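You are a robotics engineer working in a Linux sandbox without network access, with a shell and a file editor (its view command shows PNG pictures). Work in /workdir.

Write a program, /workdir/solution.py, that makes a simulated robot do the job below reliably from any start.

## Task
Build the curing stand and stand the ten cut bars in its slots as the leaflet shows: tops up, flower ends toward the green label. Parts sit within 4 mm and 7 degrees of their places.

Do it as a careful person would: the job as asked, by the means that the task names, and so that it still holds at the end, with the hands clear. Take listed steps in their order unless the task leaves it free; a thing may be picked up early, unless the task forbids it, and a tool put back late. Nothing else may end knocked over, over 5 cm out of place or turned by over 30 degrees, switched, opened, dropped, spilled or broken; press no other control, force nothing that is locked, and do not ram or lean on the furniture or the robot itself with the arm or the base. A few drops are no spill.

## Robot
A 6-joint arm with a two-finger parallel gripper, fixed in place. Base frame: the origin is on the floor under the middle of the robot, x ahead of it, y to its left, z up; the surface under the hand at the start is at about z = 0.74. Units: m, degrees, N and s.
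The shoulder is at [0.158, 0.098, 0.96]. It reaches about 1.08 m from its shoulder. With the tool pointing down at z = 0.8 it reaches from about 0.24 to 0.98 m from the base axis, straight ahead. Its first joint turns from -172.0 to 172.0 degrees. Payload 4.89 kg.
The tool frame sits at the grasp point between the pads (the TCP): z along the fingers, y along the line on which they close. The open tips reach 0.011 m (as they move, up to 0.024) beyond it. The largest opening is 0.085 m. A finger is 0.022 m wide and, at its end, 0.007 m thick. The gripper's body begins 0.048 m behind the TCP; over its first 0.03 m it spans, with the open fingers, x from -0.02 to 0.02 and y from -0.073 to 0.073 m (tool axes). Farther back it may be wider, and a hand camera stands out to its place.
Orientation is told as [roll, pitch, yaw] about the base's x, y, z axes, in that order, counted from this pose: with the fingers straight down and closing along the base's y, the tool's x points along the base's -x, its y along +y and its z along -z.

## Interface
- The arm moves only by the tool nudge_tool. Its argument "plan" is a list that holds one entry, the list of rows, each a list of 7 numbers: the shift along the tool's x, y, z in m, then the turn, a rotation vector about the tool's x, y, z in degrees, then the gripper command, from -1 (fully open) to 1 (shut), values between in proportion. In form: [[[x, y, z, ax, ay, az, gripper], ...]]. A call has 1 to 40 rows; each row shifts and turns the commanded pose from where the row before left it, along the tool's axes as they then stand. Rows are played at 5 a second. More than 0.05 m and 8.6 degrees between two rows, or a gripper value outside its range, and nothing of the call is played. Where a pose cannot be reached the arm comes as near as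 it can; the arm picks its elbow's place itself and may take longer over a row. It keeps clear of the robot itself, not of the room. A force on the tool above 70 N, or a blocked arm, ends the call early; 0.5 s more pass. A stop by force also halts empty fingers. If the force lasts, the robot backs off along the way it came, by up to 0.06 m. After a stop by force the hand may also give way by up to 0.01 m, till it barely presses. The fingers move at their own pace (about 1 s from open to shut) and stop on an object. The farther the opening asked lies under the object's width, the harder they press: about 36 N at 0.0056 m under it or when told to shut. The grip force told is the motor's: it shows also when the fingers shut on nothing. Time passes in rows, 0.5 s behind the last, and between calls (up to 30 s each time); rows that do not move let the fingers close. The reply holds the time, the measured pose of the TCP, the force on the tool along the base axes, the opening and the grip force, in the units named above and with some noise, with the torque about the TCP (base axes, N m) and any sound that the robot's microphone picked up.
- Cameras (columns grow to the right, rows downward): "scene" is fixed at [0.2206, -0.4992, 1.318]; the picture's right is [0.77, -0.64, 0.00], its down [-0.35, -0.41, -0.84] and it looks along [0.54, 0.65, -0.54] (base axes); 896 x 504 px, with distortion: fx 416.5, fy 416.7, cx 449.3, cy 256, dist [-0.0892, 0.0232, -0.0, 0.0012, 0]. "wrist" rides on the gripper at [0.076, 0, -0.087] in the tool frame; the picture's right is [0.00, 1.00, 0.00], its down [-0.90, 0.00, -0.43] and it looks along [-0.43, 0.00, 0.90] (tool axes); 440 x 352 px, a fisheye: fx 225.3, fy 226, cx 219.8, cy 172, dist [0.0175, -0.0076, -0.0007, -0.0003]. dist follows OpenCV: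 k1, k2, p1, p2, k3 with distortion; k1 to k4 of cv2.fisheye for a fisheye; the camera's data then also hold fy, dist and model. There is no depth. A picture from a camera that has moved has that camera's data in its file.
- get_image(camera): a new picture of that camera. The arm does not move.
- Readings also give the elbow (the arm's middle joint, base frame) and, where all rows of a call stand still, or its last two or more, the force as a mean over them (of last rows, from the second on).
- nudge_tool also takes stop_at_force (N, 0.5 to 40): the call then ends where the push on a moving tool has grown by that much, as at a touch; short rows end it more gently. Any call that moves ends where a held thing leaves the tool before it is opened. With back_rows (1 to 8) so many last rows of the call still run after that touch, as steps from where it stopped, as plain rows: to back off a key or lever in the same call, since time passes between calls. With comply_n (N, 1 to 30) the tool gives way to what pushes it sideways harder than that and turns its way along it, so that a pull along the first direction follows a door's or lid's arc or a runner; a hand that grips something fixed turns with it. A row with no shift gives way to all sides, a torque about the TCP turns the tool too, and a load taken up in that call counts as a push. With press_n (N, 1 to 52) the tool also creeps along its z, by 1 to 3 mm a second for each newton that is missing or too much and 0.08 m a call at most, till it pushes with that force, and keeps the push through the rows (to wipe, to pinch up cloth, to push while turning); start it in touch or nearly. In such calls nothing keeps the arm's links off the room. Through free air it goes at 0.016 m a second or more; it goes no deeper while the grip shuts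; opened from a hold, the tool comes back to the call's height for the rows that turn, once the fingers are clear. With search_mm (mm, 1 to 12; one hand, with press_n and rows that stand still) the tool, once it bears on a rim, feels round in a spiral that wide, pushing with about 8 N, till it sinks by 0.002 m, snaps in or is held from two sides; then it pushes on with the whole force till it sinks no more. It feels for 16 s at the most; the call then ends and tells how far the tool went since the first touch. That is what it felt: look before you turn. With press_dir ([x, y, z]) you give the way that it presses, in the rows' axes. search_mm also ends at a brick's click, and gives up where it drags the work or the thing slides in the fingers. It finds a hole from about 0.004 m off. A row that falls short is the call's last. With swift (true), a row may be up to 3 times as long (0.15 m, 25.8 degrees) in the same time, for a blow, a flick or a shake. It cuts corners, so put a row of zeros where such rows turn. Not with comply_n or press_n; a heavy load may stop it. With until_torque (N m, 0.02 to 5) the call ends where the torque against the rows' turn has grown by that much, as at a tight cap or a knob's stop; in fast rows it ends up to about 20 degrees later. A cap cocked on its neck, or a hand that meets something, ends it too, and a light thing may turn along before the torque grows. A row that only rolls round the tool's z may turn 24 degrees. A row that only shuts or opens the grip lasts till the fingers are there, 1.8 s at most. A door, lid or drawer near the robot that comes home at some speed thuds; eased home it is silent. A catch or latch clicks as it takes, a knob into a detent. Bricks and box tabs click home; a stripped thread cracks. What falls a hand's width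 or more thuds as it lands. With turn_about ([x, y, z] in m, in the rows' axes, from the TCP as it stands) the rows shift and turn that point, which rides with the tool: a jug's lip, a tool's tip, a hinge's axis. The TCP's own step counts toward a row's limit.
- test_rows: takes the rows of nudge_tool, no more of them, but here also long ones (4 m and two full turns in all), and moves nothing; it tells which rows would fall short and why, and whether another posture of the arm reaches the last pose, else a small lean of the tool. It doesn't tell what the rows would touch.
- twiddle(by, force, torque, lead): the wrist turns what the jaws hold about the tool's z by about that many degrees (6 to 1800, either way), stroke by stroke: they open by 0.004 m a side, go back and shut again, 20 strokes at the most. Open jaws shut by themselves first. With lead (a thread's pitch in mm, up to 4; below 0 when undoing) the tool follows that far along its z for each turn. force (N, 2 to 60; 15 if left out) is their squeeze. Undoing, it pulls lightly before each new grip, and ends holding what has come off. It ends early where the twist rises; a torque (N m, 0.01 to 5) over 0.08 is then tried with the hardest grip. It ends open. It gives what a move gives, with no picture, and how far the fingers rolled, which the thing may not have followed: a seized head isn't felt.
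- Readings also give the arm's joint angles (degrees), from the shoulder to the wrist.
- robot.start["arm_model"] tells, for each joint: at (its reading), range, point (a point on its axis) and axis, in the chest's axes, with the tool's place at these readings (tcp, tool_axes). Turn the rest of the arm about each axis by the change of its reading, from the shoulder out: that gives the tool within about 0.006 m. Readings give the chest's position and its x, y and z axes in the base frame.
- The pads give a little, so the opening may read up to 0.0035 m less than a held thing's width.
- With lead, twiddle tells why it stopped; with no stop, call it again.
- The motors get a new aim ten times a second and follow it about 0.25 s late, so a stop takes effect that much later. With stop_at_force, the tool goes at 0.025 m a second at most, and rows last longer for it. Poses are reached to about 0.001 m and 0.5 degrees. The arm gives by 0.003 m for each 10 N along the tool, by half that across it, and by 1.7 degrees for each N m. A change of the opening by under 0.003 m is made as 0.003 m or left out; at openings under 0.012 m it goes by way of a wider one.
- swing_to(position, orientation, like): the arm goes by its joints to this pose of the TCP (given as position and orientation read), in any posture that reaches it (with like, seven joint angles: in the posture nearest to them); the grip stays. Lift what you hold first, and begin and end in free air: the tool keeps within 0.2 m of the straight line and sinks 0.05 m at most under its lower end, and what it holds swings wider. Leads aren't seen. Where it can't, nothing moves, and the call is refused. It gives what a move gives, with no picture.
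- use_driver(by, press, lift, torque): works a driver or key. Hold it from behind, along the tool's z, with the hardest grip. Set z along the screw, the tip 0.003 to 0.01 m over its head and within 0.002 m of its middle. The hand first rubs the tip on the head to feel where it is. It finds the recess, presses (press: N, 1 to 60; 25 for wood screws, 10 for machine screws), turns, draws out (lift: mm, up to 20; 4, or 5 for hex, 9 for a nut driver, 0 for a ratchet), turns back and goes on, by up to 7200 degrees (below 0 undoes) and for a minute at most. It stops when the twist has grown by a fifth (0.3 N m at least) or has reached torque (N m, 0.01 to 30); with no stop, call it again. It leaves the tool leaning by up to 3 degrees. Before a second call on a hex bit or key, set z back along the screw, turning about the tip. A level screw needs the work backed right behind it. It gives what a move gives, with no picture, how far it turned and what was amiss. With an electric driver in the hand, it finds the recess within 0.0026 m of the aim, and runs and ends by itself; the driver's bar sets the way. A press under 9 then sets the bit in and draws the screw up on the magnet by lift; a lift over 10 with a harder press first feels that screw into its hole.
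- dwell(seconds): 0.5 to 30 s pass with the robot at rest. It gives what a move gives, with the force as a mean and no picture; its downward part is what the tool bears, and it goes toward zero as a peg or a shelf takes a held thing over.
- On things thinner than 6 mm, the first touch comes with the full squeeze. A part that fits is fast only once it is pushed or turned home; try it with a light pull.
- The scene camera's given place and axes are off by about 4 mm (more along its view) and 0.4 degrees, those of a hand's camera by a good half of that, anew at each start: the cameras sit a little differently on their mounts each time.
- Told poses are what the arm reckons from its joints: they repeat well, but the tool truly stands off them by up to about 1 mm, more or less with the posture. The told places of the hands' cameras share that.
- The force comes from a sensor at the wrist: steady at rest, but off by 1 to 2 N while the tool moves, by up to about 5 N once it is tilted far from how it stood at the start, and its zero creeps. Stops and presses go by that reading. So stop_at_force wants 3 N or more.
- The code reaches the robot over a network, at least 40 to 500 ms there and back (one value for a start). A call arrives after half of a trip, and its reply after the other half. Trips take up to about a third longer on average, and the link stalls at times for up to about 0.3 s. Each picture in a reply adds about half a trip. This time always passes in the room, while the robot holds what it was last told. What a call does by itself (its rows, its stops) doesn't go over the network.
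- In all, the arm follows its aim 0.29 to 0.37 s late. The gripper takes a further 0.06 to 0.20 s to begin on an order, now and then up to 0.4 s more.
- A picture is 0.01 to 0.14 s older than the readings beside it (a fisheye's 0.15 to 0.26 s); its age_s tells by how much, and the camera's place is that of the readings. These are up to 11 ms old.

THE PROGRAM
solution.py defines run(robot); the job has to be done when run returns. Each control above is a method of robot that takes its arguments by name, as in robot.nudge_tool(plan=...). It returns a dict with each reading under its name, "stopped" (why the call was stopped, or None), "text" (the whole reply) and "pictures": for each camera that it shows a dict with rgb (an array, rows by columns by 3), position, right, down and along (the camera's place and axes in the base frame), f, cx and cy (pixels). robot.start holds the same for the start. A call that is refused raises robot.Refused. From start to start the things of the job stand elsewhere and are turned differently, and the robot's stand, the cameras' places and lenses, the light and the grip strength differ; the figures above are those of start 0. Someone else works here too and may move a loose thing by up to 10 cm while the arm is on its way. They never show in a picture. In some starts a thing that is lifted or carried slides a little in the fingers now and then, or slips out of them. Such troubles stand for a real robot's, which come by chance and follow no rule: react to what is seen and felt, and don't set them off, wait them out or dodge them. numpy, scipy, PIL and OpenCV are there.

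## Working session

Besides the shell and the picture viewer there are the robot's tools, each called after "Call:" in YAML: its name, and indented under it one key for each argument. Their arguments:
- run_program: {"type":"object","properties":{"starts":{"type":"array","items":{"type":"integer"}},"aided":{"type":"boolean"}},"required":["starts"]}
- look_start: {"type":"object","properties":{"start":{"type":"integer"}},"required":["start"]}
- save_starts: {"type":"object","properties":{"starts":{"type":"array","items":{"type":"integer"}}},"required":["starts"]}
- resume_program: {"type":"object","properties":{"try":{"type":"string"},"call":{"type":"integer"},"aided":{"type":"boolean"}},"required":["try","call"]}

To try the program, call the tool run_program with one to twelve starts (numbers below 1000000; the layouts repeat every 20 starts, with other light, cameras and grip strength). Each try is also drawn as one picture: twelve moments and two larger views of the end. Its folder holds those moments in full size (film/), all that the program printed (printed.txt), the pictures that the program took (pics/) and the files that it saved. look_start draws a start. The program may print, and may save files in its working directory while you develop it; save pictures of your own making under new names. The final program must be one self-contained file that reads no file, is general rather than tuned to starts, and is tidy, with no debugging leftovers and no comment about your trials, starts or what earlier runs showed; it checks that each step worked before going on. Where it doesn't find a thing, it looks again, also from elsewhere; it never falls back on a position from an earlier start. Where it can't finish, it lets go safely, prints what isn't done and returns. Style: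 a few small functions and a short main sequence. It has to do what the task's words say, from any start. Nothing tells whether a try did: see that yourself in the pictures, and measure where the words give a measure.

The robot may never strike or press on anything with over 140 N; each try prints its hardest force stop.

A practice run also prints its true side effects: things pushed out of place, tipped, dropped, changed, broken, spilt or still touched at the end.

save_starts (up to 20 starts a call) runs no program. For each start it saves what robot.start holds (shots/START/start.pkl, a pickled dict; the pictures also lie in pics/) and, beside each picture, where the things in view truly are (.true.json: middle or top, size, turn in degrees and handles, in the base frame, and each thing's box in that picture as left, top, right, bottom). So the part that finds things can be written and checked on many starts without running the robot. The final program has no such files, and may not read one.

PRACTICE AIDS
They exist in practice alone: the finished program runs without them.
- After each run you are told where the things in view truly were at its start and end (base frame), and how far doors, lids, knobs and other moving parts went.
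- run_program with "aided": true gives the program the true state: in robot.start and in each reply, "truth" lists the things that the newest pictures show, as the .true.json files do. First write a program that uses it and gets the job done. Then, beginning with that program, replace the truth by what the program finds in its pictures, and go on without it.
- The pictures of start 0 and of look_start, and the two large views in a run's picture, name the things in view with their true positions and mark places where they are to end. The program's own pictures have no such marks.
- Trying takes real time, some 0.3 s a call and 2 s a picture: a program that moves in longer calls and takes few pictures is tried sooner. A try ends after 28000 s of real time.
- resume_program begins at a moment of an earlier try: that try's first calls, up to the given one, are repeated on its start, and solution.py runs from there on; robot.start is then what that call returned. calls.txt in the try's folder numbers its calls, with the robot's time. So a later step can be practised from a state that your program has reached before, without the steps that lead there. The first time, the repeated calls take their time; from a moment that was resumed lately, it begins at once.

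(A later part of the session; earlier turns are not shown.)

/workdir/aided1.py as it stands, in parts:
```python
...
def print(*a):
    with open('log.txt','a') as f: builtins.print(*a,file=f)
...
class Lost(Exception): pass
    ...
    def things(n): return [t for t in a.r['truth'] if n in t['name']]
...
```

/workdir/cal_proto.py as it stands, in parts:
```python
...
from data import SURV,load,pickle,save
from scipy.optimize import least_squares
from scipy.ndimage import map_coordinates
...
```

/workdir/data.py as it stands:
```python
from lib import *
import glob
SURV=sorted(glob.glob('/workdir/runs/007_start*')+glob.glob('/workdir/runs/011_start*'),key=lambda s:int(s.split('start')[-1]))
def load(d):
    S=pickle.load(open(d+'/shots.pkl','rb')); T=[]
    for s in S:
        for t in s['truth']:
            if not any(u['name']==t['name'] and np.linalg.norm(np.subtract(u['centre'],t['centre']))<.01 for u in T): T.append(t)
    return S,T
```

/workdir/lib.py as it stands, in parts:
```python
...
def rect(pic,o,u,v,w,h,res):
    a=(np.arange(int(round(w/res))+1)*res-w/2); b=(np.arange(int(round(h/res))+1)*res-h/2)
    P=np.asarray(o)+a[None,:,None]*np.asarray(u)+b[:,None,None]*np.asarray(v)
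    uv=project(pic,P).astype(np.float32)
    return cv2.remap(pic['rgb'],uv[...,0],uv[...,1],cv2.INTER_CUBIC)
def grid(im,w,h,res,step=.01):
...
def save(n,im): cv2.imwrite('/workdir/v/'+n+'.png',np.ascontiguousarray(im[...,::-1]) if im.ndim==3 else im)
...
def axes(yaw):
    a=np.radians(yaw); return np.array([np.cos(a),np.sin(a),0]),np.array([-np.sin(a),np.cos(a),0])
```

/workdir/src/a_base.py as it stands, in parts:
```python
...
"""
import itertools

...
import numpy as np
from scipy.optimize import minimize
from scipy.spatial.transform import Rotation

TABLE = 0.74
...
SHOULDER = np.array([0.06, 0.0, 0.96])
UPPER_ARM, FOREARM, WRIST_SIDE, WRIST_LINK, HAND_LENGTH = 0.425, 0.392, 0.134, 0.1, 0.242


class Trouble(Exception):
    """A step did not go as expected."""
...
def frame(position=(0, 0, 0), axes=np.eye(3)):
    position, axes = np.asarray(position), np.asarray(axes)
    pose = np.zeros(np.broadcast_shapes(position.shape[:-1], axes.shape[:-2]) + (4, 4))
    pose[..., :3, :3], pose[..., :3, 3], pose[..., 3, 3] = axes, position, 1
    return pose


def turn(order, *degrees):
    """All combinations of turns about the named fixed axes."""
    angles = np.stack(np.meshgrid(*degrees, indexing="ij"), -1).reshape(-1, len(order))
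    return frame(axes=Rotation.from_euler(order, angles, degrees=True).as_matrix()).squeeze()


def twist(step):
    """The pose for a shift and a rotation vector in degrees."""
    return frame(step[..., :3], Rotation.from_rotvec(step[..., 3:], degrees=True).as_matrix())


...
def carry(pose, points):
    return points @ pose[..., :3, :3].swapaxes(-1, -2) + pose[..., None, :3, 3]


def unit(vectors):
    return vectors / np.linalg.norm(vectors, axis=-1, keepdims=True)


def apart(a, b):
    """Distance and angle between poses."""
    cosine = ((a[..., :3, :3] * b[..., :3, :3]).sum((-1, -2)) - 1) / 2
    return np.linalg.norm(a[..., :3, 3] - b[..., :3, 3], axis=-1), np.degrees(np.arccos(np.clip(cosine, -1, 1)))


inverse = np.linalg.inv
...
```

View /workdir/v/a.png

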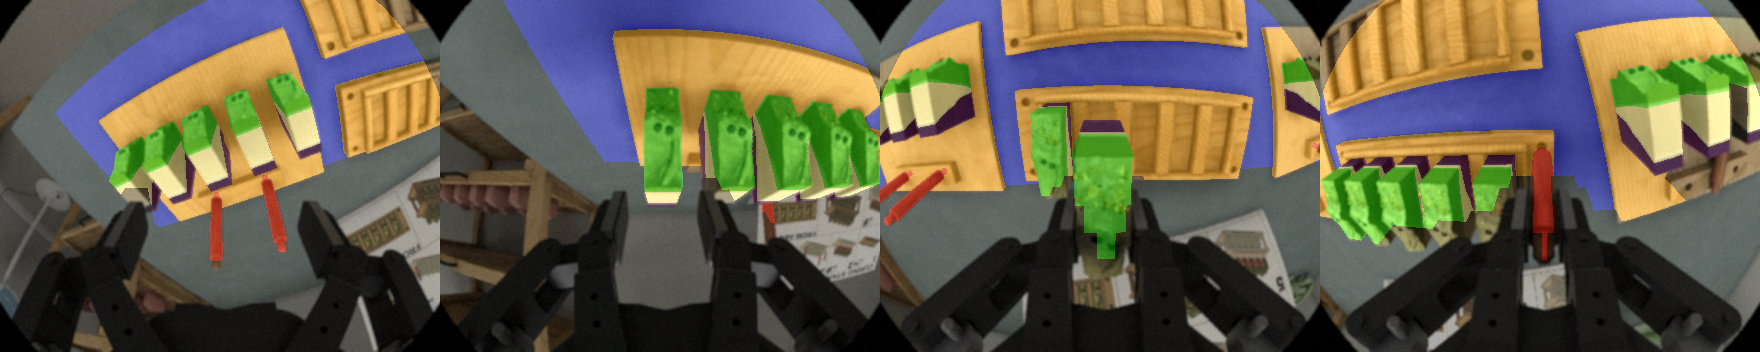

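View /workdir/v/b.png

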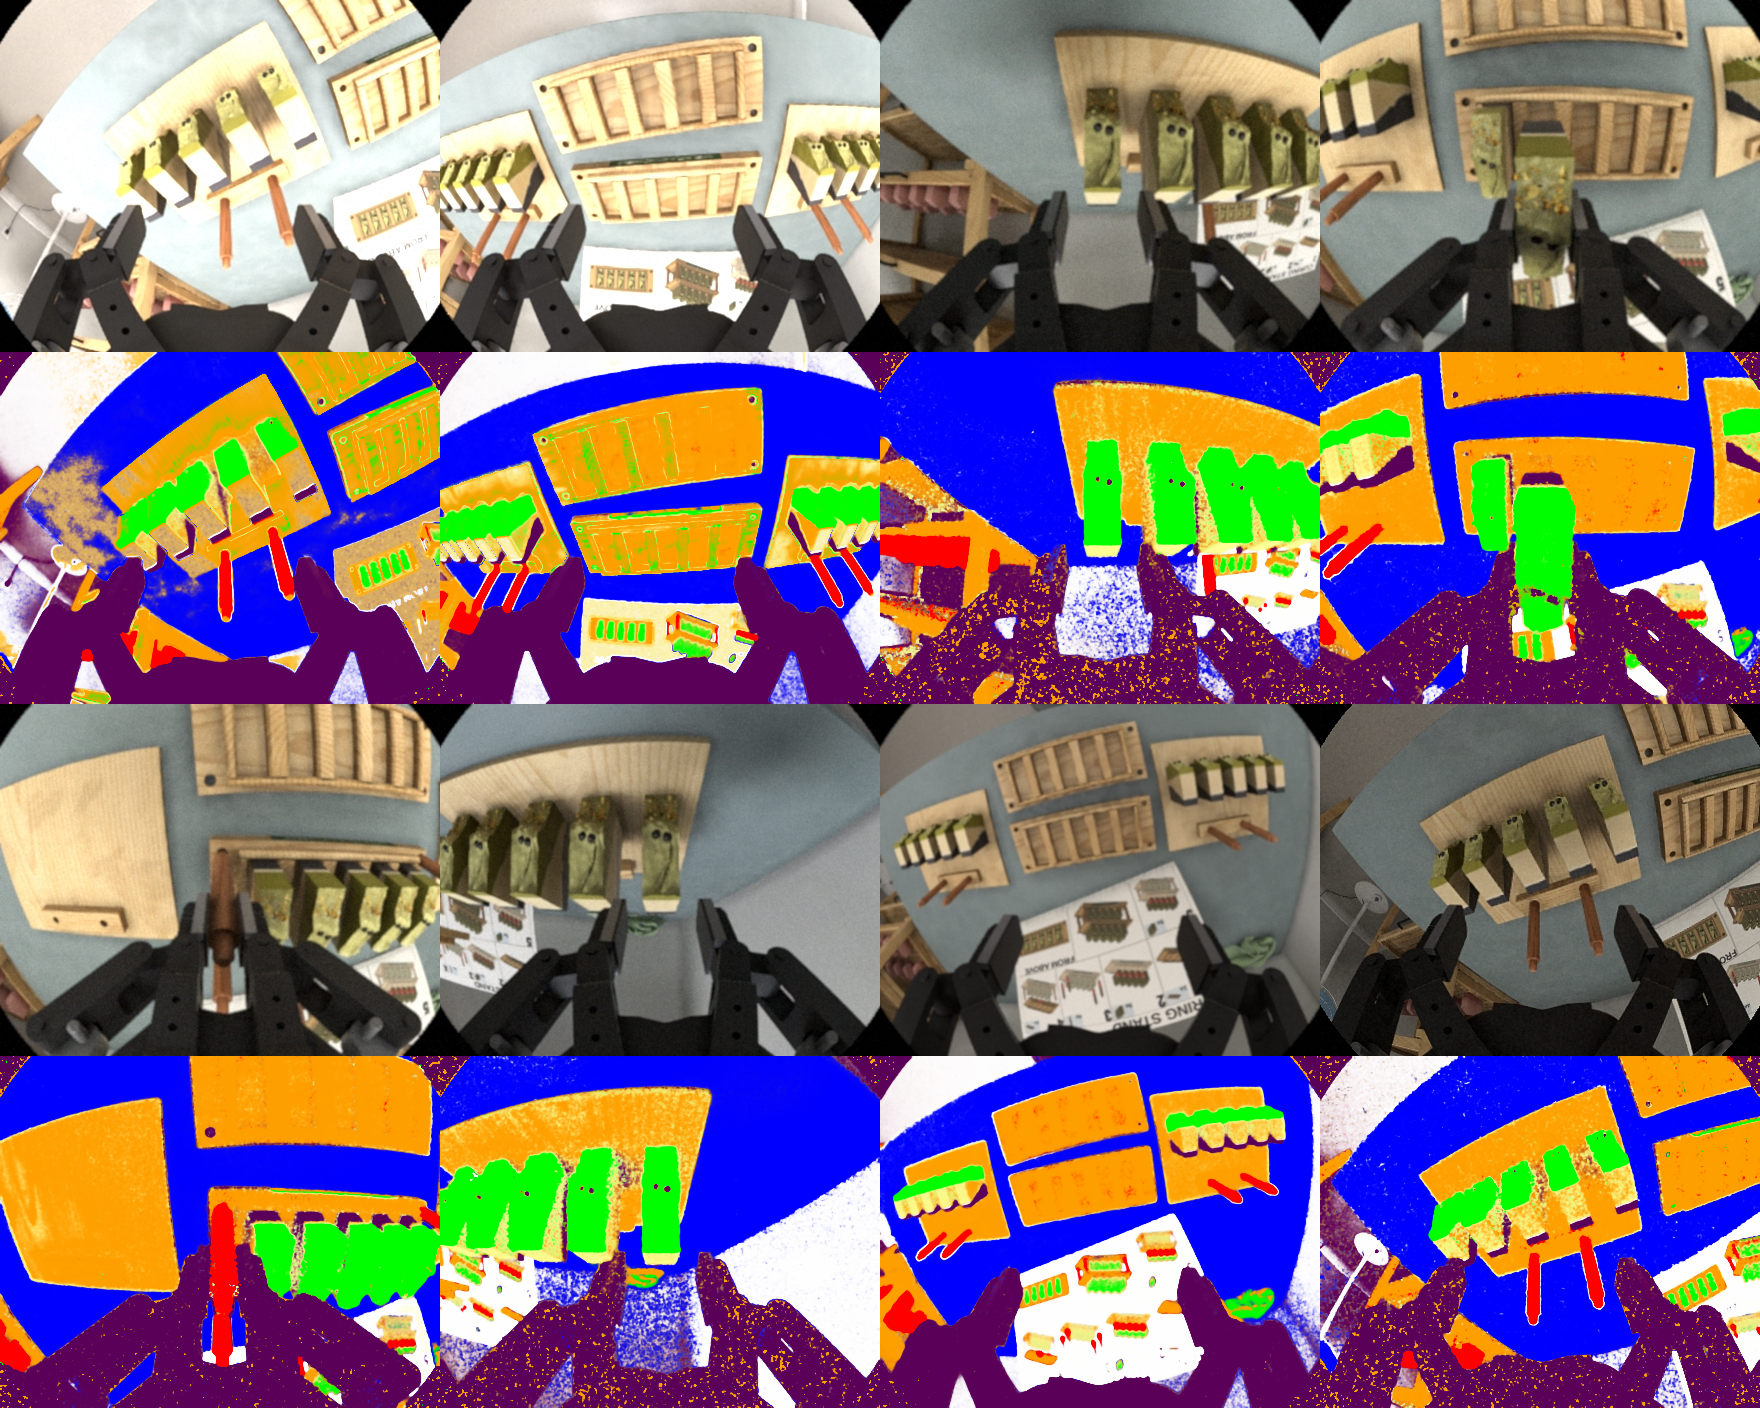

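```bash
cd /workdir && cat > /tmp/m.py <<'E'
import sys; sys.path.insert(0,'/workdir')
exec(open('src/a_base.py').read())
from data import *
cal=pickle.load(open('cal.pkl','rb')); d='/workdir/runs/011_start7'
S,T=load(d); M,PP=cal[d]
for s in S:
    p=s['pic']; C=frame(p['position'],np.array([p['right'],p['down'],p['along']]).T)@M; p['right'],p['down'],p['along'],p['position']=C[:3].T
posts=sorted([t for t in T if 'post' in t['name']],key=lambda t:t['centre'][1]); out=[]
for (a,b),i,z in ((posts[:2],4,.765),(posts[:2],4,.749),(posts[:2],6,.749)):
    c=np.add(a['centre'],b['centre'])/2; u,v=axes(a['yaw']+90); c[2]=z
    out.append(grid(rect(S[i]['pic'],c-u*.075,u,v,.26,.3,.0005),.26,.3,.0005,.02))
im=np.hstack(out); w=np.hstack([S[i]['pic']['rgb'] for i in range(4)])
save('a',np.vstack([np.pad(im,((0,0),(0,1760-im.shape[1]),(0,0))),w]))
E
python3 /tmp/m.py
```

```text
(no output)
```

View /workdir/v/a.png

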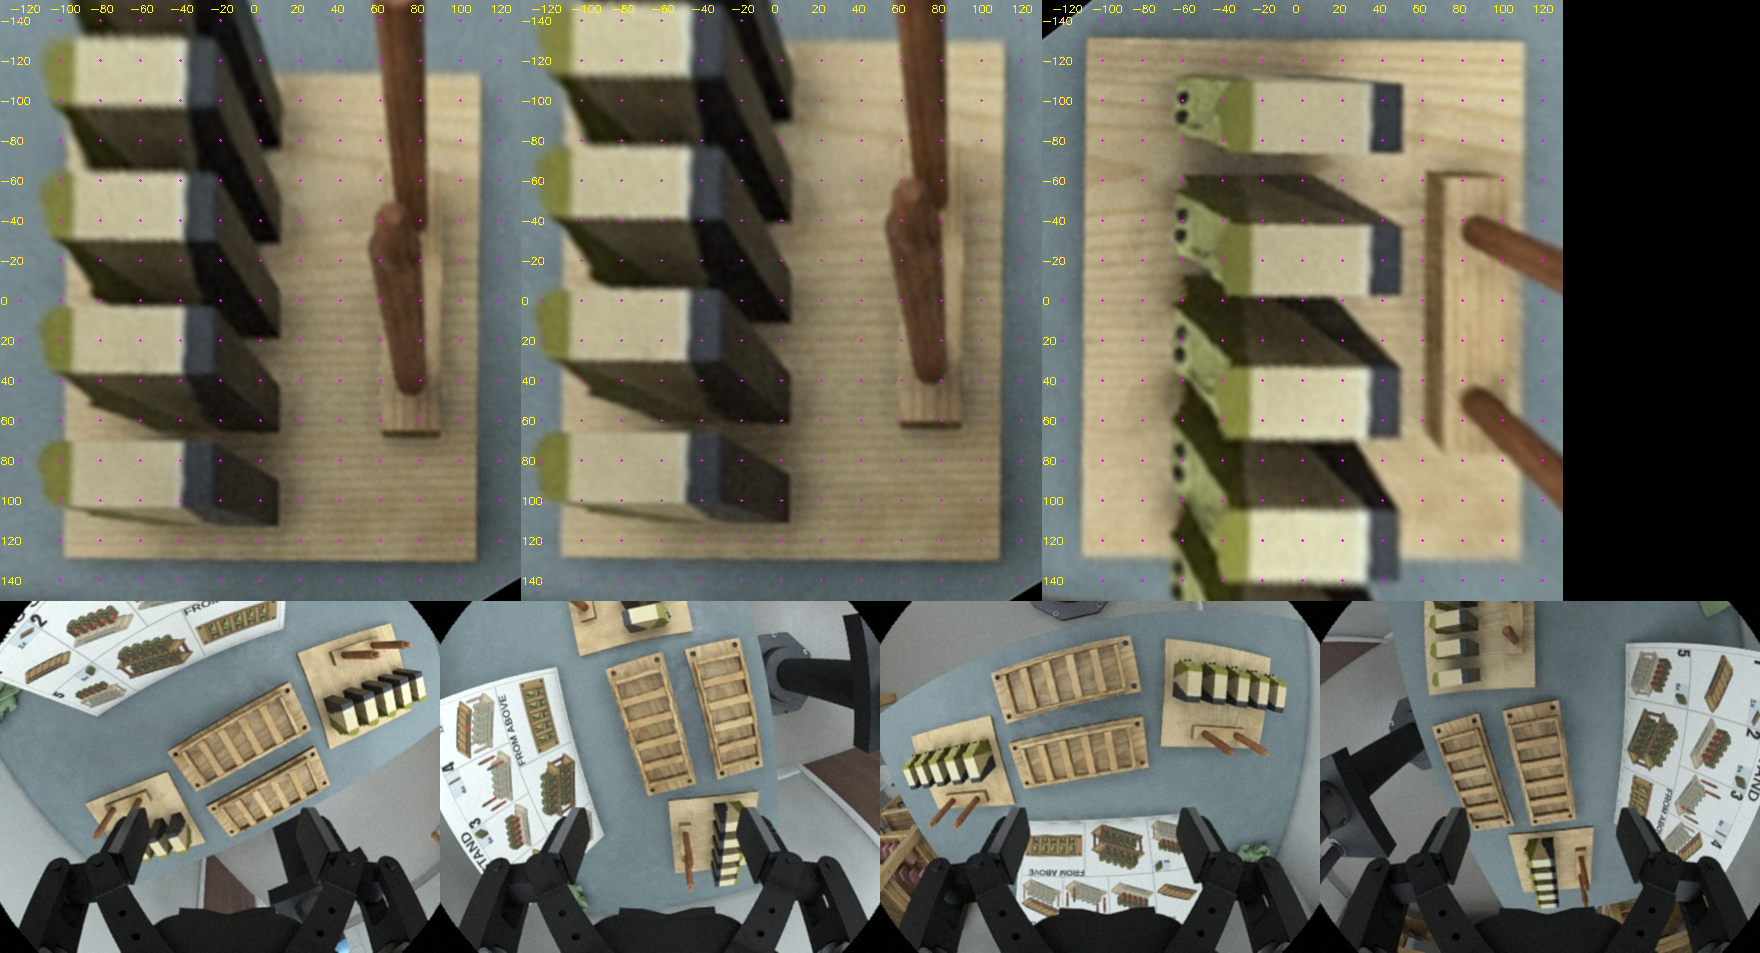

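```bash
cd /workdir && cat > src/b_models.py <<'E'


# ---------------------------------------------------------------- shapes

MAT, WOOD, CREAM, GREEN, DARK, RED, WHITE = range(7)
HOLES = np.array([(x, y, 0) for x in (0.042, -0.042) for y in (-0.128, 0.128)])
SLOTS = 0.045 * np.arange(-2, 3)[:, None] * Y
BASE_PLATE, DECK_PLATE, RAIL, BOARD_PLATE, POST_SHAFT = 0.018, 0.012, 0.014, 0.009, 0.1


def box(x, y, z):
    """Lower and upper corner; a single number is a half width."""
    return np.array([v if np.ndim(v) else (-v, v) for v in (x, y, z)]).T


def shell(boxes, pitch):
    """Points on the faces of boxes."""
    points = []
    for low, high in boxes:
        grid = mesh(*[np.linspace(a, b, int(np.ceil((b - a) / pitch)) + 1) for a, b in zip(low, high)])
        points.append(grid[((grid == low) | (grid == high)).any(1)])
    return np.concatenate(points)


def patch(corner, u, v, colour, pitch):
    """Skin samples of a parallelogram, as rows of position, normal times area, and colour."""
    cells = mesh(*[(np.arange(n) + 0.5) / n for n in np.ceil(np.linalg.norm([u, v], axis=1) / pitch - 0.01)])
    return np.c_[corner + cells @ [u, v], np.tile([*np.cross(u, v) / len(cells), colour], (len(cells), 1))]


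def moved_skin(poses, skin):
    return np.concatenate([np.c_[carry(pose, skin[:, :3]), skin[:, 3:6] @ pose[:3, :3].T, skin[:, 6]] for pose in poses])


def band(x, y, z, width, colour):
    """A level strip all round a rectangle of these half sizes."""
    half = np.r_[patch((x, -y, z), width * X, (2 * y + width) * Y, colour, 0.005),
                 patch((-x - width, y, z), (2 * x + width) * X, width * Y, colour, 0.005)]
    return moved_skin(turn("z", [0, 180]), half)


def slab_skin(x, y, z, border):
    return np.r_[band(x - border, y - border, z, border, WOOD), band(x + 0.002, y + 0.002, z / 2, 0.022, MAT)]


def bar_skin(pitch=0.003):
    """The flower end points to -x and the ragged green top to +z."""
    def layers(x):
        tops = [[0] * 7, [31, 29, 28, 25, 21.5, 18, 10.5], [36, 40, 42.5, 44, 45.5, 48, 51], [65, 66, 68, 74, 72, 66, 63]]
        z = [np.interp(x * 1000, [-39, -26, -13, -6, 2, 16, 39], row) / 1000 - 0.038 for row in tops]
        return list(zip(z, z[1:], (DARK, CREAM, GREEN)))

    skin = [patch((-0.039, -0.0125, -0.038), 0.025 * Y, 0.078 * X, DARK, pitch)]
    for x in np.arange(-0.039, 0.038, pitch):
        near, far = layers(x)[2][1], layers(x + pitch)[2][1]
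        skin.append(patch((x, -0.0125, near), (pitch, 0, far - near), 0.025 * Y, GREEN, pitch))
        for low, high, colour in layers(x + pitch / 2):
            skin.append(patch((x, -0.0125, low), pitch * X, (high - low) * Z, colour, pitch))
            skin.append(patch((x, 0.0125, low), (high - low) * Z, pitch * X, colour, pitch))
    for end in (-1, 1):
        for low, high, colour in layers(0.039 * end):
            skin.append(patch((0.039 * end, -0.0125 * end, low), 0.025 * end * Y, (high - low) * Z, colour, pitch))
    return np.concatenate(skin)


def post_skin(sides=24):
    outline = [(0, -0.064), (0.003, -0.064), (0.0047, -0.061), (0.0047, -0.05), (0.008, -0.05)]
    outline += [(r, -z) for r, z in outline[::-1]]
    strip = []
    for (r, z), (next_r, next_z) in zip(outline, outline[1:]):
        width = np.pi * (r + next_r) / sides
        strip.append(patch((r, -width / 2, z), width * Y, (next_r - r, 0, next_z - z), RED, 0.0025))
    return moved_skin(turn("z", np.arange(sides) * 360 / sides), np.concatenate(strip))


def leaflet_skin():
    sheet = frame((0.095, 0, 0.133)) @ turn("y", -54.5)
    return np.r_[moved_skin([sheet], band(0.133, 0.18, 0, 0.03, WHITE)),
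                 patch((-0.035, -0.25, 0), 0.03 * X, 0.5 * Y, MAT, 0.005),
                 moved_skin([sheet, frame(0.47 * Y) @ sheet], patch((-0.16, -0.255, 0), 0.15 * X, 0.04 * Y, MAT, 0.005))]


def plate_edges(top):
    """Points where a plate's wood ends, each with the way to the darker side."""
    edges = [(*hole + top * Z + 0.005 * way, *-way) for hole in HOLES for way in turn("z", range(0, 360, 30))[:, :3, 0]]
    for side in (-1, 1):
        edges += [(x, 0.14 * side, top, 0, side, 0) for x in np.linspace(-0.05, 0.05, 16)]
        edges += [(0.055 * side, y, top, side, 0, 0) for y in np.linspace(-0.136, 0.136, 45)]
        edges += [(x, y - 0.0225 + 0.0075 * side, top + RAIL, 0, side, 0) for x in (-0.02, 0.02) for y in SLOTS[1:, 1]]
    return np.array(edges)


def tip_reach(opening):
    """How far the finger tips stand beyond the TCP."""
    return np.sqrt(0.057 ** 2 - (opening / 2 - 0.006) ** 2) - 0.033


def hand_boxes(opening):
    """The boxes of both fingers, and those of the body with its camera."""
    y, tip = opening / 2, tip_reach(opening)
    finger = np.array([box(0.011, (y, y + 0.007), (tip - 0.038, tip)),
                       box(0.007, (y + 0.007, y + 0.013), (tip - 0.038, tip - 0.006)),
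                       box(0.014, (y, y + 0.018), (tip - 0.056, tip - 0.038)),
                       box(0.011, (y + 0.018, y + 0.034), (tip - 0.056, tip - 0.042)),
                       box(0.018, (y / 2 + 0.003, y / 2 + 0.052), (tip - 0.078, tip - 0.056))])
    body = [box(0.02, 0.02, (-0.06, -0.046)), box(0.021, y / 3 + 0.061, (-0.08, -0.056)),
            box(0.038, 0.045, (-0.11, -0.08)), box(0.036, 0.036, (-0.2, -0.11)),
            box((0.038, 0.097), 0.022, (-0.115, -0.075)), box((-0.058, -0.038), 0.022, (-0.115, -0.08))]
    return np.r_[finger, np.sort(finger * (1, -1, 1), axis=1)], np.array(body)


def plate_boxes(top):
    return [box(0.055, 0.14, (0, top)), box(0.049, 0.113, (top, top + RAIL))]


class Kind:
    """Shape and looks of a thing. Rests are the ways it can lie; kinds without them stay level."""

    def __init__(self, name, boxes, skin, colour, rests=None, edges=None):
        self.name, self.boxes, self.colour, self.rests, self.edges = name, np.array(boxes), colour, rests, edges
        self.skin = RANDOM.permutation(skin).astype(np.float32)
        self.shell = shell(self.boxes, 0.01)
        self.radius = np.linalg.norm(self.shell, axis=1).max()


class Thing:
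    """A thing on the table; its pose is None while its place is unknown."""

    def __init__(self, kind, pose=None):
        self.kind, self.pose = kind, pose


BASE = Kind("base", plate_boxes(BASE_PLATE), slab_skin(0.055, 0.14, BASE_PLATE, 0.02), WOOD, edges=plate_edges(BASE_PLATE))
DECK = Kind("deck", plate_boxes(DECK_PLATE), slab_skin(0.055, 0.14, DECK_PLATE, 0.02), WOOD, edges=plate_edges(DECK_PLATE))
BOARD = Kind("board", [box(0.11, 0.13, (0, BOARD_PLATE)), box((0.06, 0.09), 0.065, (0, 0.025))],
             slab_skin(0.11, 0.13, BOARD_PLATE, 0.025), WOOD)
LEAFLET = Kind("leaflet", [box((0.71 * z, 0.2), 0.21, (z, z + 0.027)) for z in np.arange(10) * 0.027], leaflet_skin(), WHITE)
POST = Kind("post", [box(0.0075, 0.0075, 0.05), box(0.0045, 0.0045, 0.064)], post_skin(), RED, turn("y", [0, 90, 90]))
BAR = Kind("bar", [box(0.039, 0.0125, (-0.038, 0.028)), box((-0.016, 0.012), 0.0125, (0.028, 0.036))], bar_skin(), GREEN,
           np.r_[turn("y", [0, 90, -90, -90, 180]), turn("x", [90, -90])])
E
python3 - <<'E'
s=open('src/a_base.py').read()
s=s.replace('''def turn(order, *degrees):
    """All combinations of turns about the named fixed axes."""
    angles = np.stack(np.meshgrid(*degrees, indexing="ij"), -1).reshape(-1, len(order))
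    return frame(axes=Rotation.from_euler(order, angles, degrees=True).as_matrix()).squeeze()
''','''def mesh(*values):
    """All combinations of the values, as rows."""
    return np.stack(np.meshgrid(*values, indexing="ij"), -1).reshape(-1, len(values))


def turn(order, *degrees):
    """All combinations of turns about the named fixed axes."""
    return frame(axes=Rotation.from_euler(order, mesh(*degrees), degrees=True).as_matrix()).squeeze()
''')
s=s.replace('''    """The pose for a shift and a rotation vector in degrees."""
    return frame(step[..., :3], Rotation.from_rotvec(step[..., 3:], degrees=True).as_matrix())
''','''    """The pose for a shift and a rotation vector in radians."""
    axes = Rotation.from_rotvec(step[..., 3:].reshape(-1, 3)).as_matrix()
    return frame(step[..., :3], axes.reshape(step.shape[:-1] + (3, 3)))
''')
s=s.replace("import minimize","import least_squares").replace("0.134, 0.1, 0.242\n","0.134, 0.1, 0.242\nX, Y, Z = np.eye(3)\nRANDOM = np.random.default_rng(0)\n")
open('src/a_base.py','w').write(s)
E
cat > src/c_vision.py <<'E'


# ---------------------------------------------------------------- seeing

# One row for each colour: softmax weights on all pair products of 1 and the colour features.
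COLOUR_WEIGHTS = np.array([
@@W@@], np.float32)
LEVEL, FREE = np.array([1, 1, 0, 0, 0, 1]), np.ones(6)


def colour_features(rgb):
    """Redness, yellowness, brightness and glare of each pixel."""
    smooth = cv2.GaussianBlur(rgb.astype(np.float32), (0, 0), 0.7)
    r, g, b = np.moveaxis(np.log(smooth + 6), -1, 0)
    glare = np.clip((smooth.max(-1) - 240) / 15, 0, 1)
    return np.stack([r - g, g - b, g - np.percentile(g[:200], 75), glare], -1)


def mat_tint(pictures):
    """The colour cast, read off the table's mat, which is the least red thing in view."""
    pixels = np.concatenate([colour_features(picture["rgb"])[:200].reshape(-1, 4) for picture in pictures])
    pixels = pixels[(pixels[:, 2] > -0.8) & (pixels[:, 3] == 0)]
    return np.median(pixels[pixels[:, 0] < np.percentile(pixels[:, 0], 10) + 0.025], axis=0) * np.float32([1, 1, 0, 0])


def colour_maps(rgb, tint):
    """For each colour a map that runs from -1 (surely not) to 1 (surely so)."""
    features = np.dstack([np.ones(rgb.shape[:2], np.float32), colour_features(rgb) - tint])
    first, second = np.triu_indices(5)
    chances = softmax(features[..., first] * features[..., second] @ COLOUR_WEIGHTS.T, axis=-1)
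    return np.array([cv2.GaussianBlur(2 * chance - 1, (0, 0), 0.8) for chance in np.moveaxis(chances, -1, 0)])


class Lens:
    """The wrist camera's fisheye, its colour cast and its error of mounting."""

    def __init__(self, picture):
        self.focal, self.centre = np.float32([picture["f"], picture["fy"]]), np.float32([picture["cx"], picture["cy"]])
        self.bend = np.float32([*picture["dist"][::-1], 1])
        self.height, self.width = picture["rgb"].shape[:2]
        self.mount, self.tint = np.eye(4), None
        flat = (mesh(range(0, self.height, 2), range(0, self.width, 2))[:, ::-1] + 0.5 - self.centre) / self.focal
        angle = radius = np.linalg.norm(flat, axis=1, keepdims=True)
        for _ in range(6):
            angle = radius / np.polyval(self.bend, angle ** 2)
        self.rays = np.float32(np.c_[flat / radius * np.sin(angle), np.cos(angle)])
        inside = (radius < 1.04).reshape(self.height // 2, -1)
        self.inside = np.pad(inside[2:-2, 2:-2], 2).ravel()

    def project(self, points):
        radius = np.sqrt(points[..., :1] ** 2 + points[..., 1:2] ** 2) + 1e-9
        angle = np.arctan2(radius, points[..., 2:])
        return points[..., :2] * (angle * np.polyval(self.bend, angle ** 2) / radius) * self.focal + self.centre

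    def trace(self, pose, boxes):
        """The distance along each ray to boxes that have this pose in the camera's frame."""
        depth = np.full(len(self.rays), 9, np.float32)
        eye, axes = inverse(pose)[:3, 3], np.float32(pose[:3, :3])
        for corners in np.float32(boxes - eye):
            middle = corners.mean(0)
            slack = middle @ middle - ((corners[1] - middle) ** 2).sum()
            near = np.flatnonzero(self.rays @ (axes @ middle) > (np.sqrt(slack) if slack > 0 else -9))
            low, high = corners[..., None] / (axes.T @ self.rays[near].T + 1e-9)
            enter, leave = np.minimum(low, high).max(0), np.maximum(low, high).min(0)
            depth[near] = np.minimum(depth[near], np.where((0 < enter) & (enter < leave), enter, 9))
        return depth


class View:
    """One picture, with what is known to stand in front of the thing looked for."""

    def __init__(self, lens, picture, hand, opening):
        self.lens, self.rgb = lens, picture["rgb"]
        self.told = frame(picture["position"], np.array([picture[axis] for axis in ("right", "down", "along")]).T)
        fingers, body = hand_boxes(opening)
        self.hand = lens.inside * lens.trace(inverse(self.camera) @ hand, np.r_[fingers, body[:3]] + box(*[0.001] * 3))
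        self.traces = {}

    @property
    def camera(self):
        return self.told @ self.lens.mount

    @functools.cached_property
    def maps(self):
        return np.concatenate(colour_maps(self.rgb, self.lens.tint))

    def focus(self, kind, others):
        """Hide what the others cover, and count little what shows another thing of the same kind."""
        self.depth, self.worth = self.hand, np.ones_like(self.hand)
        for other in others:
            key = other.pose.tobytes() + self.lens.mount.tobytes()
            if key not in self.traces:
                self.traces[key] = self.lens.trace(inverse(self.camera) @ other.pose, other.kind.boxes)
            self.depth = np.minimum(self.depth, self.traces[key])
            if other.kind is kind:
                self.worth[self.traces[key] < 9] = 0.25

    def locate(self, points):
        """Pixels, their worth (0 where hidden) and the distances of points in the camera's frame."""
        pixels = np.clip(self.lens.project(points), 0, np.float32([self.lens.width - 1, self.lens.height - 1]))
        cell = (pixels / 2 + 0.25).astype(np.int32)
        cell = cell[..., 1] * (self.lens.width // 2) + cell[..., 0]
        distance = np.sqrt(np.einsum("...i,...i", points, points))
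        return pixels, self.worth[cell] * (distance < self.depth[cell] + 0.002), distance

    def compare(self, poses, skin):
        """For each pose and skin sample: how well its colour shows, and on how many pixels."""
        poses = np.float32(inverse(self.camera) @ poses)
        pixels, worth, distance = self.locate(carry(poses, skin[:, :3]))
        eyes = -np.einsum("kij,ki->kj", poses[:, :3, :3], poses[:, :3, 3])
        facing = np.maximum(eyes @ skin[:, 3:6].T - (skin[:, :3] * skin[:, 3:6]).sum(1), 0)
        pixels[..., 1] += skin[:, 6] * self.lens.height
        area = worth * facing * self.lens.focal.prod() / (distance * distance * distance)
        return cv2.remap(self.maps, pixels, None, cv2.INTER_LINEAR), area

    def vote(self, points, colour):
        """How surely each point shows the colour: 0 where it is hidden."""
        pixels, worth, _ = self.locate(np.float32(carry(inverse(self.camera), points)))
        u, v = np.moveaxis(np.rint(pixels).astype(int), -1, 0)
        return np.clip(self.maps[v + colour * self.lens.height, u], -np.ceil(worth), worth)

    def edges(self, plate, reach):
        """Seek a plate's edges within reach pixels: their model points, pixels and normals, and how many should show."""
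        pose, model = inverse(self.camera) @ plate.pose, plate.kind.edges
        points = carry(pose, model[:, :3])
        pixels, worth, distance = self.locate(points)
        tangent = self.lens.project(carry(pose, model[:, :3] + 1e-4 * np.cross(Z, model[:, 3:]))) - self.lens.project(points)
        normals = unit(tangent)[:, ::-1] * (-1, 1)
        offsets = np.arange(-reach - 1, reach + 1.01, 0.1)
        lines = np.float32(pixels[:, None] + offsets[:, None] * normals[:, None])
        light = cv2.remap(cv2.GaussianBlur(np.float32(self.rgb[..., 0]), (0, 0), 0.7), lines, None, cv2.INTER_CUBIC)
        drop = light[:, :-20] - light[:, 20:]
        best = drop.argmax(1)
        sight = unit(inverse(pose)[:3, 3] - model[:, :3])
        rays = model[:, None, :3] + np.linspace(0.002, 0.028, 14)[:, None] * sight[:, None]
        shown = (worth > 0) & (sight[:, 2] > 0.5) & (box_distance(rays, plate.kind.boxes).min(1) > 0.0008)
        found = shown & (drop.max(1) > 0.06 * light.max(1)) & (best > 0) & (best < drop.shape[1] - 1)
        return model[found, :3], lines[found, best[found] + 10], normals[found], shown.sum()


def box_distance(points, boxes):
    gaps = [np.abs(points - corners.mean(0)) - (corners[1] - corners[0]) / 2 for corners in boxes]
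    return np.min([np.linalg.norm(np.maximum(gap, 0), axis=-1) + np.minimum(gap.max(-1), 0) for gap in gaps], axis=0)


def evidence(kind, poses, views, samples=None):
    """For each pose: the pixels that agree less those that disagree, and all pixels that it covers."""
    skin = kind.skin[:samples]
    seen = [view.compare(poses, skin) for view in views]
    scale = len(kind.skin) / len(skin)
    return scale * sum((match * area).sum(1) for match, area in seen), scale * sum(area.sum(1) for _, area in seen)


def climb(score, poses, spread, rounds, tries):
    """Improve each pose by random steps that shrink to a sixth of the spread."""
    for size in np.geomspace(1, 1 / 6, rounds):
        steps = RANDOM.normal(size=(len(poses), tries // 2, 6)) * spread * size
        steps = np.concatenate([steps, -steps], axis=1)
        values = score((poses[:, None] @ twist(steps)).reshape(-1, 4, 4)).reshape(len(poses), -1)
        poses = poses @ twist(np.take_along_axis(steps, np.argsort(-values)[:, :tries // 5, None], 1).mean(1))
    return poses


def spread_of(kind, distance, freedom):
    return distance * freedom * np.repeat([1, 1.5 / kind.radius], 3)


def fit(kind, pose, views, freedom=FREE, stiffness=0.0):
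    """Refine a pose by colours. Gives the pose, its agreement from -1 to 1 and the pixels it covers."""
    pixels = evidence(kind, pose[None], views)[1][0]

    def score(poses):
        distance, angle = apart(poses, pose)
        return evidence(kind, poses, views)[0] - stiffness * pixels * np.hypot(distance / 0.001, angle / 2)

    best = climb(score, pose[None], spread_of(kind, 0.002, freedom), 16, 30)
    net, covered = evidence(kind, best, views)
    return best[0], net[0] / max(covered[0], 1), covered[0]


def guesses(kind, views, spot, reach, count=6000):
    """Random poses that put the kind's telling colour where the views agree on seeing it."""
    points = RANDOM.uniform((-reach, -reach, 0), (reach, reach, 0.23), (120000, 3)) + (*spot[:2], TABLE)
    votes = np.array([view.vote(points, kind.colour) for view in views])
    weights = np.maximum(np.minimum(votes, 2 * votes).sum(0) - 0.9, 0).astype(float) ** 2
    if not weights.any():
        return np.zeros((0, 4, 4))
    seeds = RANDOM.choice(points, count, p=weights / weights.sum())
    if kind.rests is None:
        poses = turn("z", RANDOM.uniform(-50, 50, count))
    else:
        tilts = RANDOM.normal(size=(count, 6)) * (0, 0, 0, 1, 1, 0) * RANDOM.choice([0, 0, 0.5], (count, 1))
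        poses = turn("z", RANDOM.uniform(-180, 180, count)) @ twist(tilts) @ RANDOM.choice(kind.rests, count)
    marks = RANDOM.choice(kind.skin[kind.skin[:, 6] == kind.colour, :3], (count, 1))
    poses[:, :3, 3] = seeds - carry(poses, marks)[:, 0]
    if kind.rests is None:
        poses[:, 2, 3] = TABLE + (kind is DECK) * RANDOM.choice([0, 0, BASE_PLATE + POST_SHAFT], count)
    return poses


def search(kind, views, others, spot, reach):
    """The pose near a spot that the views support best and that no other thing takes up."""
    core = kind.boxes[0].mean(0) + mesh(*[(-0.25, 0, 0.25)] * 3) * np.ptp(kind.boxes[0], axis=0)
    freedom = LEVEL if kind.rests is None else FREE
    poses = guesses(kind, views, spot, reach)
    for keep, samples, step in ((60, 120, 0.12), (8, 400, 0.06), (1, None, 0.03)):
        poses = poses[clearance(carry(poses, core), 0, others) > 0]
        if not len(poses):
            return None

        def score(poses):
            return evidence(kind, poses, views, samples)[0]

        poses = climb(score, poses[np.argsort(-score(poses))[:keep]], spread_of(kind, step * kind.radius, freedom), 8, 16)
    return poses[0]


def align(plates, views, freedom=LEVEL, calibrate=False):
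    """Fit plates, and the camera's mount if asked, to edges. Gives the share of edges that then match."""
    lens, starts = views[0].lens, [plate.pose for plate in plates]
    mount, scale = lens.mount, np.array([FREE * calibrate] + [freedom] * len(plates)) * np.repeat([0.001, 0.005], 3)

    def misfit(values, edges):
        changes = twist(values.reshape(-1, 6) * scale)
        lens.mount = mount @ changes[0]
        for plate, start, change in zip(plates, starts, changes[1:]):
            plate.pose = start @ change
        return np.concatenate([((lens.project(carry(inverse(view.camera) @ plate.pose, points)) - pixels) * normals).sum(1)
                               for view, plate, points, pixels, normals, _ in edges] + [0.2 * values])

    values = np.zeros(scale.size)
    for reach in (7, 4, 2):
        edges = [(view, plate, *view.edges(plate, reach)) for view in views for plate in plates]
        values = least_squares(misfit, values, loss="cauchy", f_scale=reach / 5, args=(edges,), max_nfev=30).x
        matched = (np.abs(misfit(values, edges)[:-values.size]) < 1).sum()
    return matched / max(sum(edge[-1] for edge in edges), 30)


def clearance(points, radii, things):
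    """The least gap between spheres and the table or the things, for each set of spheres."""
    gaps = points[..., 2] - TABLE
    flat = np.float32(points[..., :2])
    for thing in things:
        offset = flat - np.float32(thing.pose[:2, 3])
        near = np.einsum("...i,...i", offset, offset) < (thing.kind.radius + radii + 0.02) ** 2
        near &= points[..., 2] - radii < carry(thing.pose, thing.kind.shell)[:, 2].max() + 0.02
        gaps[near] = np.minimum(gaps[near], box_distance(carry(inverse(thing.pose), points[near]), thing.kind.boxes))
    return (gaps - radii).min(-1)
E
sed -i 's/^import itertools/import functools\nimport itertools/; s/^from scipy.spatial.transform import Rotation/&\nfrom scipy.special import softmax/' src/a_base.py
cat > build.py <<'E'
import sys,glob,numpy as np
W=np.load('/workdir/W.npy').T
s=''.join(open(f).read() for f in sorted(glob.glob('/workdir/src/[a-z]_*.py')))
s=s.replace('@@W@@',',\n'.join('    ['+', '.join(f'{v+0:g}' for v in r)+']' for r in W))
open('/workdir/core.py','w').write(s)
if len(sys.argv)>1: open('/workdir/solution.py','w').write(s+''.join(open(f).read() for f in sys.argv[1:] if f!='final'))
E
python3 build.py; cat >> data.py <<'E'
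def overlay(view,things):
    import core as c
    im=cv2.resize(view.rgb,None,fx=2,fy=2,interpolation=cv2.INTER_CUBIC)
    for t in things:
        if t.pose is None: continue
        for lo,hi in (t.kind.boxes[::9] if t.kind.name=='leaflet' else t.kind.boxes[:2 if t.kind.name=='bar' else 1]):
            V=c.mesh(*zip(lo,hi))
            for i in range(8):
                for b in (1,2,4):
                    if not i&b:
                        P=c.carry(c.inverse(view.camera)@t.pose,np.linspace(V[i],V[i|b],12))
                        if P[:,2].min()>-.05: cv2.polylines(im,[np.int32((view.lens.project(P)*2+.5)*16)],False,(255,0,255),1,cv2.LINE_AA,4)
    return im
def sheet(name,ims,n,f=1):
    ims=[cv2.resize(i,None,fx=f,fy=f,interpolation=cv2.INTER_AREA) for i in ims]
    while len(ims)%n: ims.append(ims[0]*0)
    save(name,np.vstack([np.hstack(ims[i:i+n]) for i in range(0,len(ims),n)]))
E
cat > /tmp/t1.py <<'E'
import sys,time; sys.path.insert(0,'/workdir')
from core import *
from data import SURV,load,pickle,overlay,sheet
np.set_printoptions(suppress=True,linewidth=200,precision=1)
cal=pickle.load(open('cal.pkl','rb')); ims=[]
for d in SURV:
    S,T=load(d); t0=time.time(); lens=Lens(S[0]['pic']); lens.tint=mat_tint([s['pic'] for s in S[:4]])
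    V=[View(lens,s['pic'],s['pose'],.085) for s in S[:4]]; things=[]; print(d[-7:],end=' ')
    for k in (BASE,DECK,BOARD,BOARD,LEAFLET,BOARD):
        for v in V: v.focus(k,things)
        p=search(k,V,things,(.7,0),.55)
        if p is None: print('none',end=' '); continue
        p,a,n=fit(k,p,V,LEVEL); things.append(Thing(k,p)); print(k.name,'%.2f %d'%(a,n),end=' ')
        if k in(BASE,DECK): print('(%.1f)'%(1000*min(apart(p,q)[0] for q in cal[d][1])),end=' ')
    print('%.1fs'%(time.time()-t0)); ims.append(overlay(min(V,key=lambda v:-v.told[0,2]),things[:5]))
sheet('a',ims[:12],4,.5)
E
export OMP_NUM_THREADS=1; time python3 /tmp/t1.py
```

```text
_start0 base 0.77 27866 (0.6) deck 0.79 24866 (1.1) board 0.55 20773 board 0.54 16907 leaflet 0.80 20363 board 0.05 8581 5.7s
_start2 base 0.72 27445 (0.4) deck 0.74 24014 (0.4) board 0.56 25454 board 0.58 13926 leaflet 0.33 7261 board 0.26 4223 5.6s
_start4 base 0.72 25856 (0.3) deck 0.75 23830 (1.8) board 0.48 27539 board 0.35 9030 leaflet 0.81 17465 board -0.02 4231 5.5s
_start5 base 0.74 27506 (1.7) deck 0.75 22374 (2.3) board 0.51 23213 board 0.55 13452 leaflet 0.69 35824 board 0.26 5549 5.8s
_start7 base 0.82 28170 (0.7) deck 0.81 24743 (0.7) board 0.57 21164 board 0.59 17891 leaflet 0.81 27554 board 0.08 1847 6.0s
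start11 base 0.68 27661 (1.8) deck 0.65 22966 (2.3) board 0.22 23029 board 0.36 404 leaflet 0.77 15416 board 0.20 11059 5.8s
start14 base 0.75 27237 (3.0) deck 0.78 22575 (2.3) board 0.50 24309 board 0.43 12871 leaflet 0.75 35636 board 0.10 9891 5.6s
start15 base 0.75 27351 (0.6) deck 0.78 26624 (1.1) board 0.45 19299 board 0.45 17923 leaflet 0.74 25073 board -0.47 11569 5.5s
start30 base 0.70 28003 (2.2) deck 0.69 23130 (5.4) board 0.60 17757 board 0.44 21052 leaflet 0.62 39638 board -0.54 7532 5.3s
start41 base 0.79 28014 (0.6) deck 0.78 25186 (1.2) board 0.47 21372 board 0.48 18027 leaflet 0.81 30100 board -0.43 9694 5.3s
start49 base 0.76 27101 (1.5) deck 0.79 26546 (1.3) board 0.55 21766 board 0.60 17087 leaflet 0.78 22008 board -0.10 9599 5.4s
start58 base 0.75 26167 (1.8) deck 0.78 26251 (1.2) board 0.53 24958 board 0.56 14344 leaflet 0.80 21617 board -0.52 6578 5.3s
start64 base 0.75 25814 (1.2) deck 0.77 24118 (2.0) board 0.59 27810 board 0.55 8995 leaflet 0.79 17747 board 0.18 3545 5.4s
real	1m13.409s
user	1m13.012s
sys	0m1.628s
```

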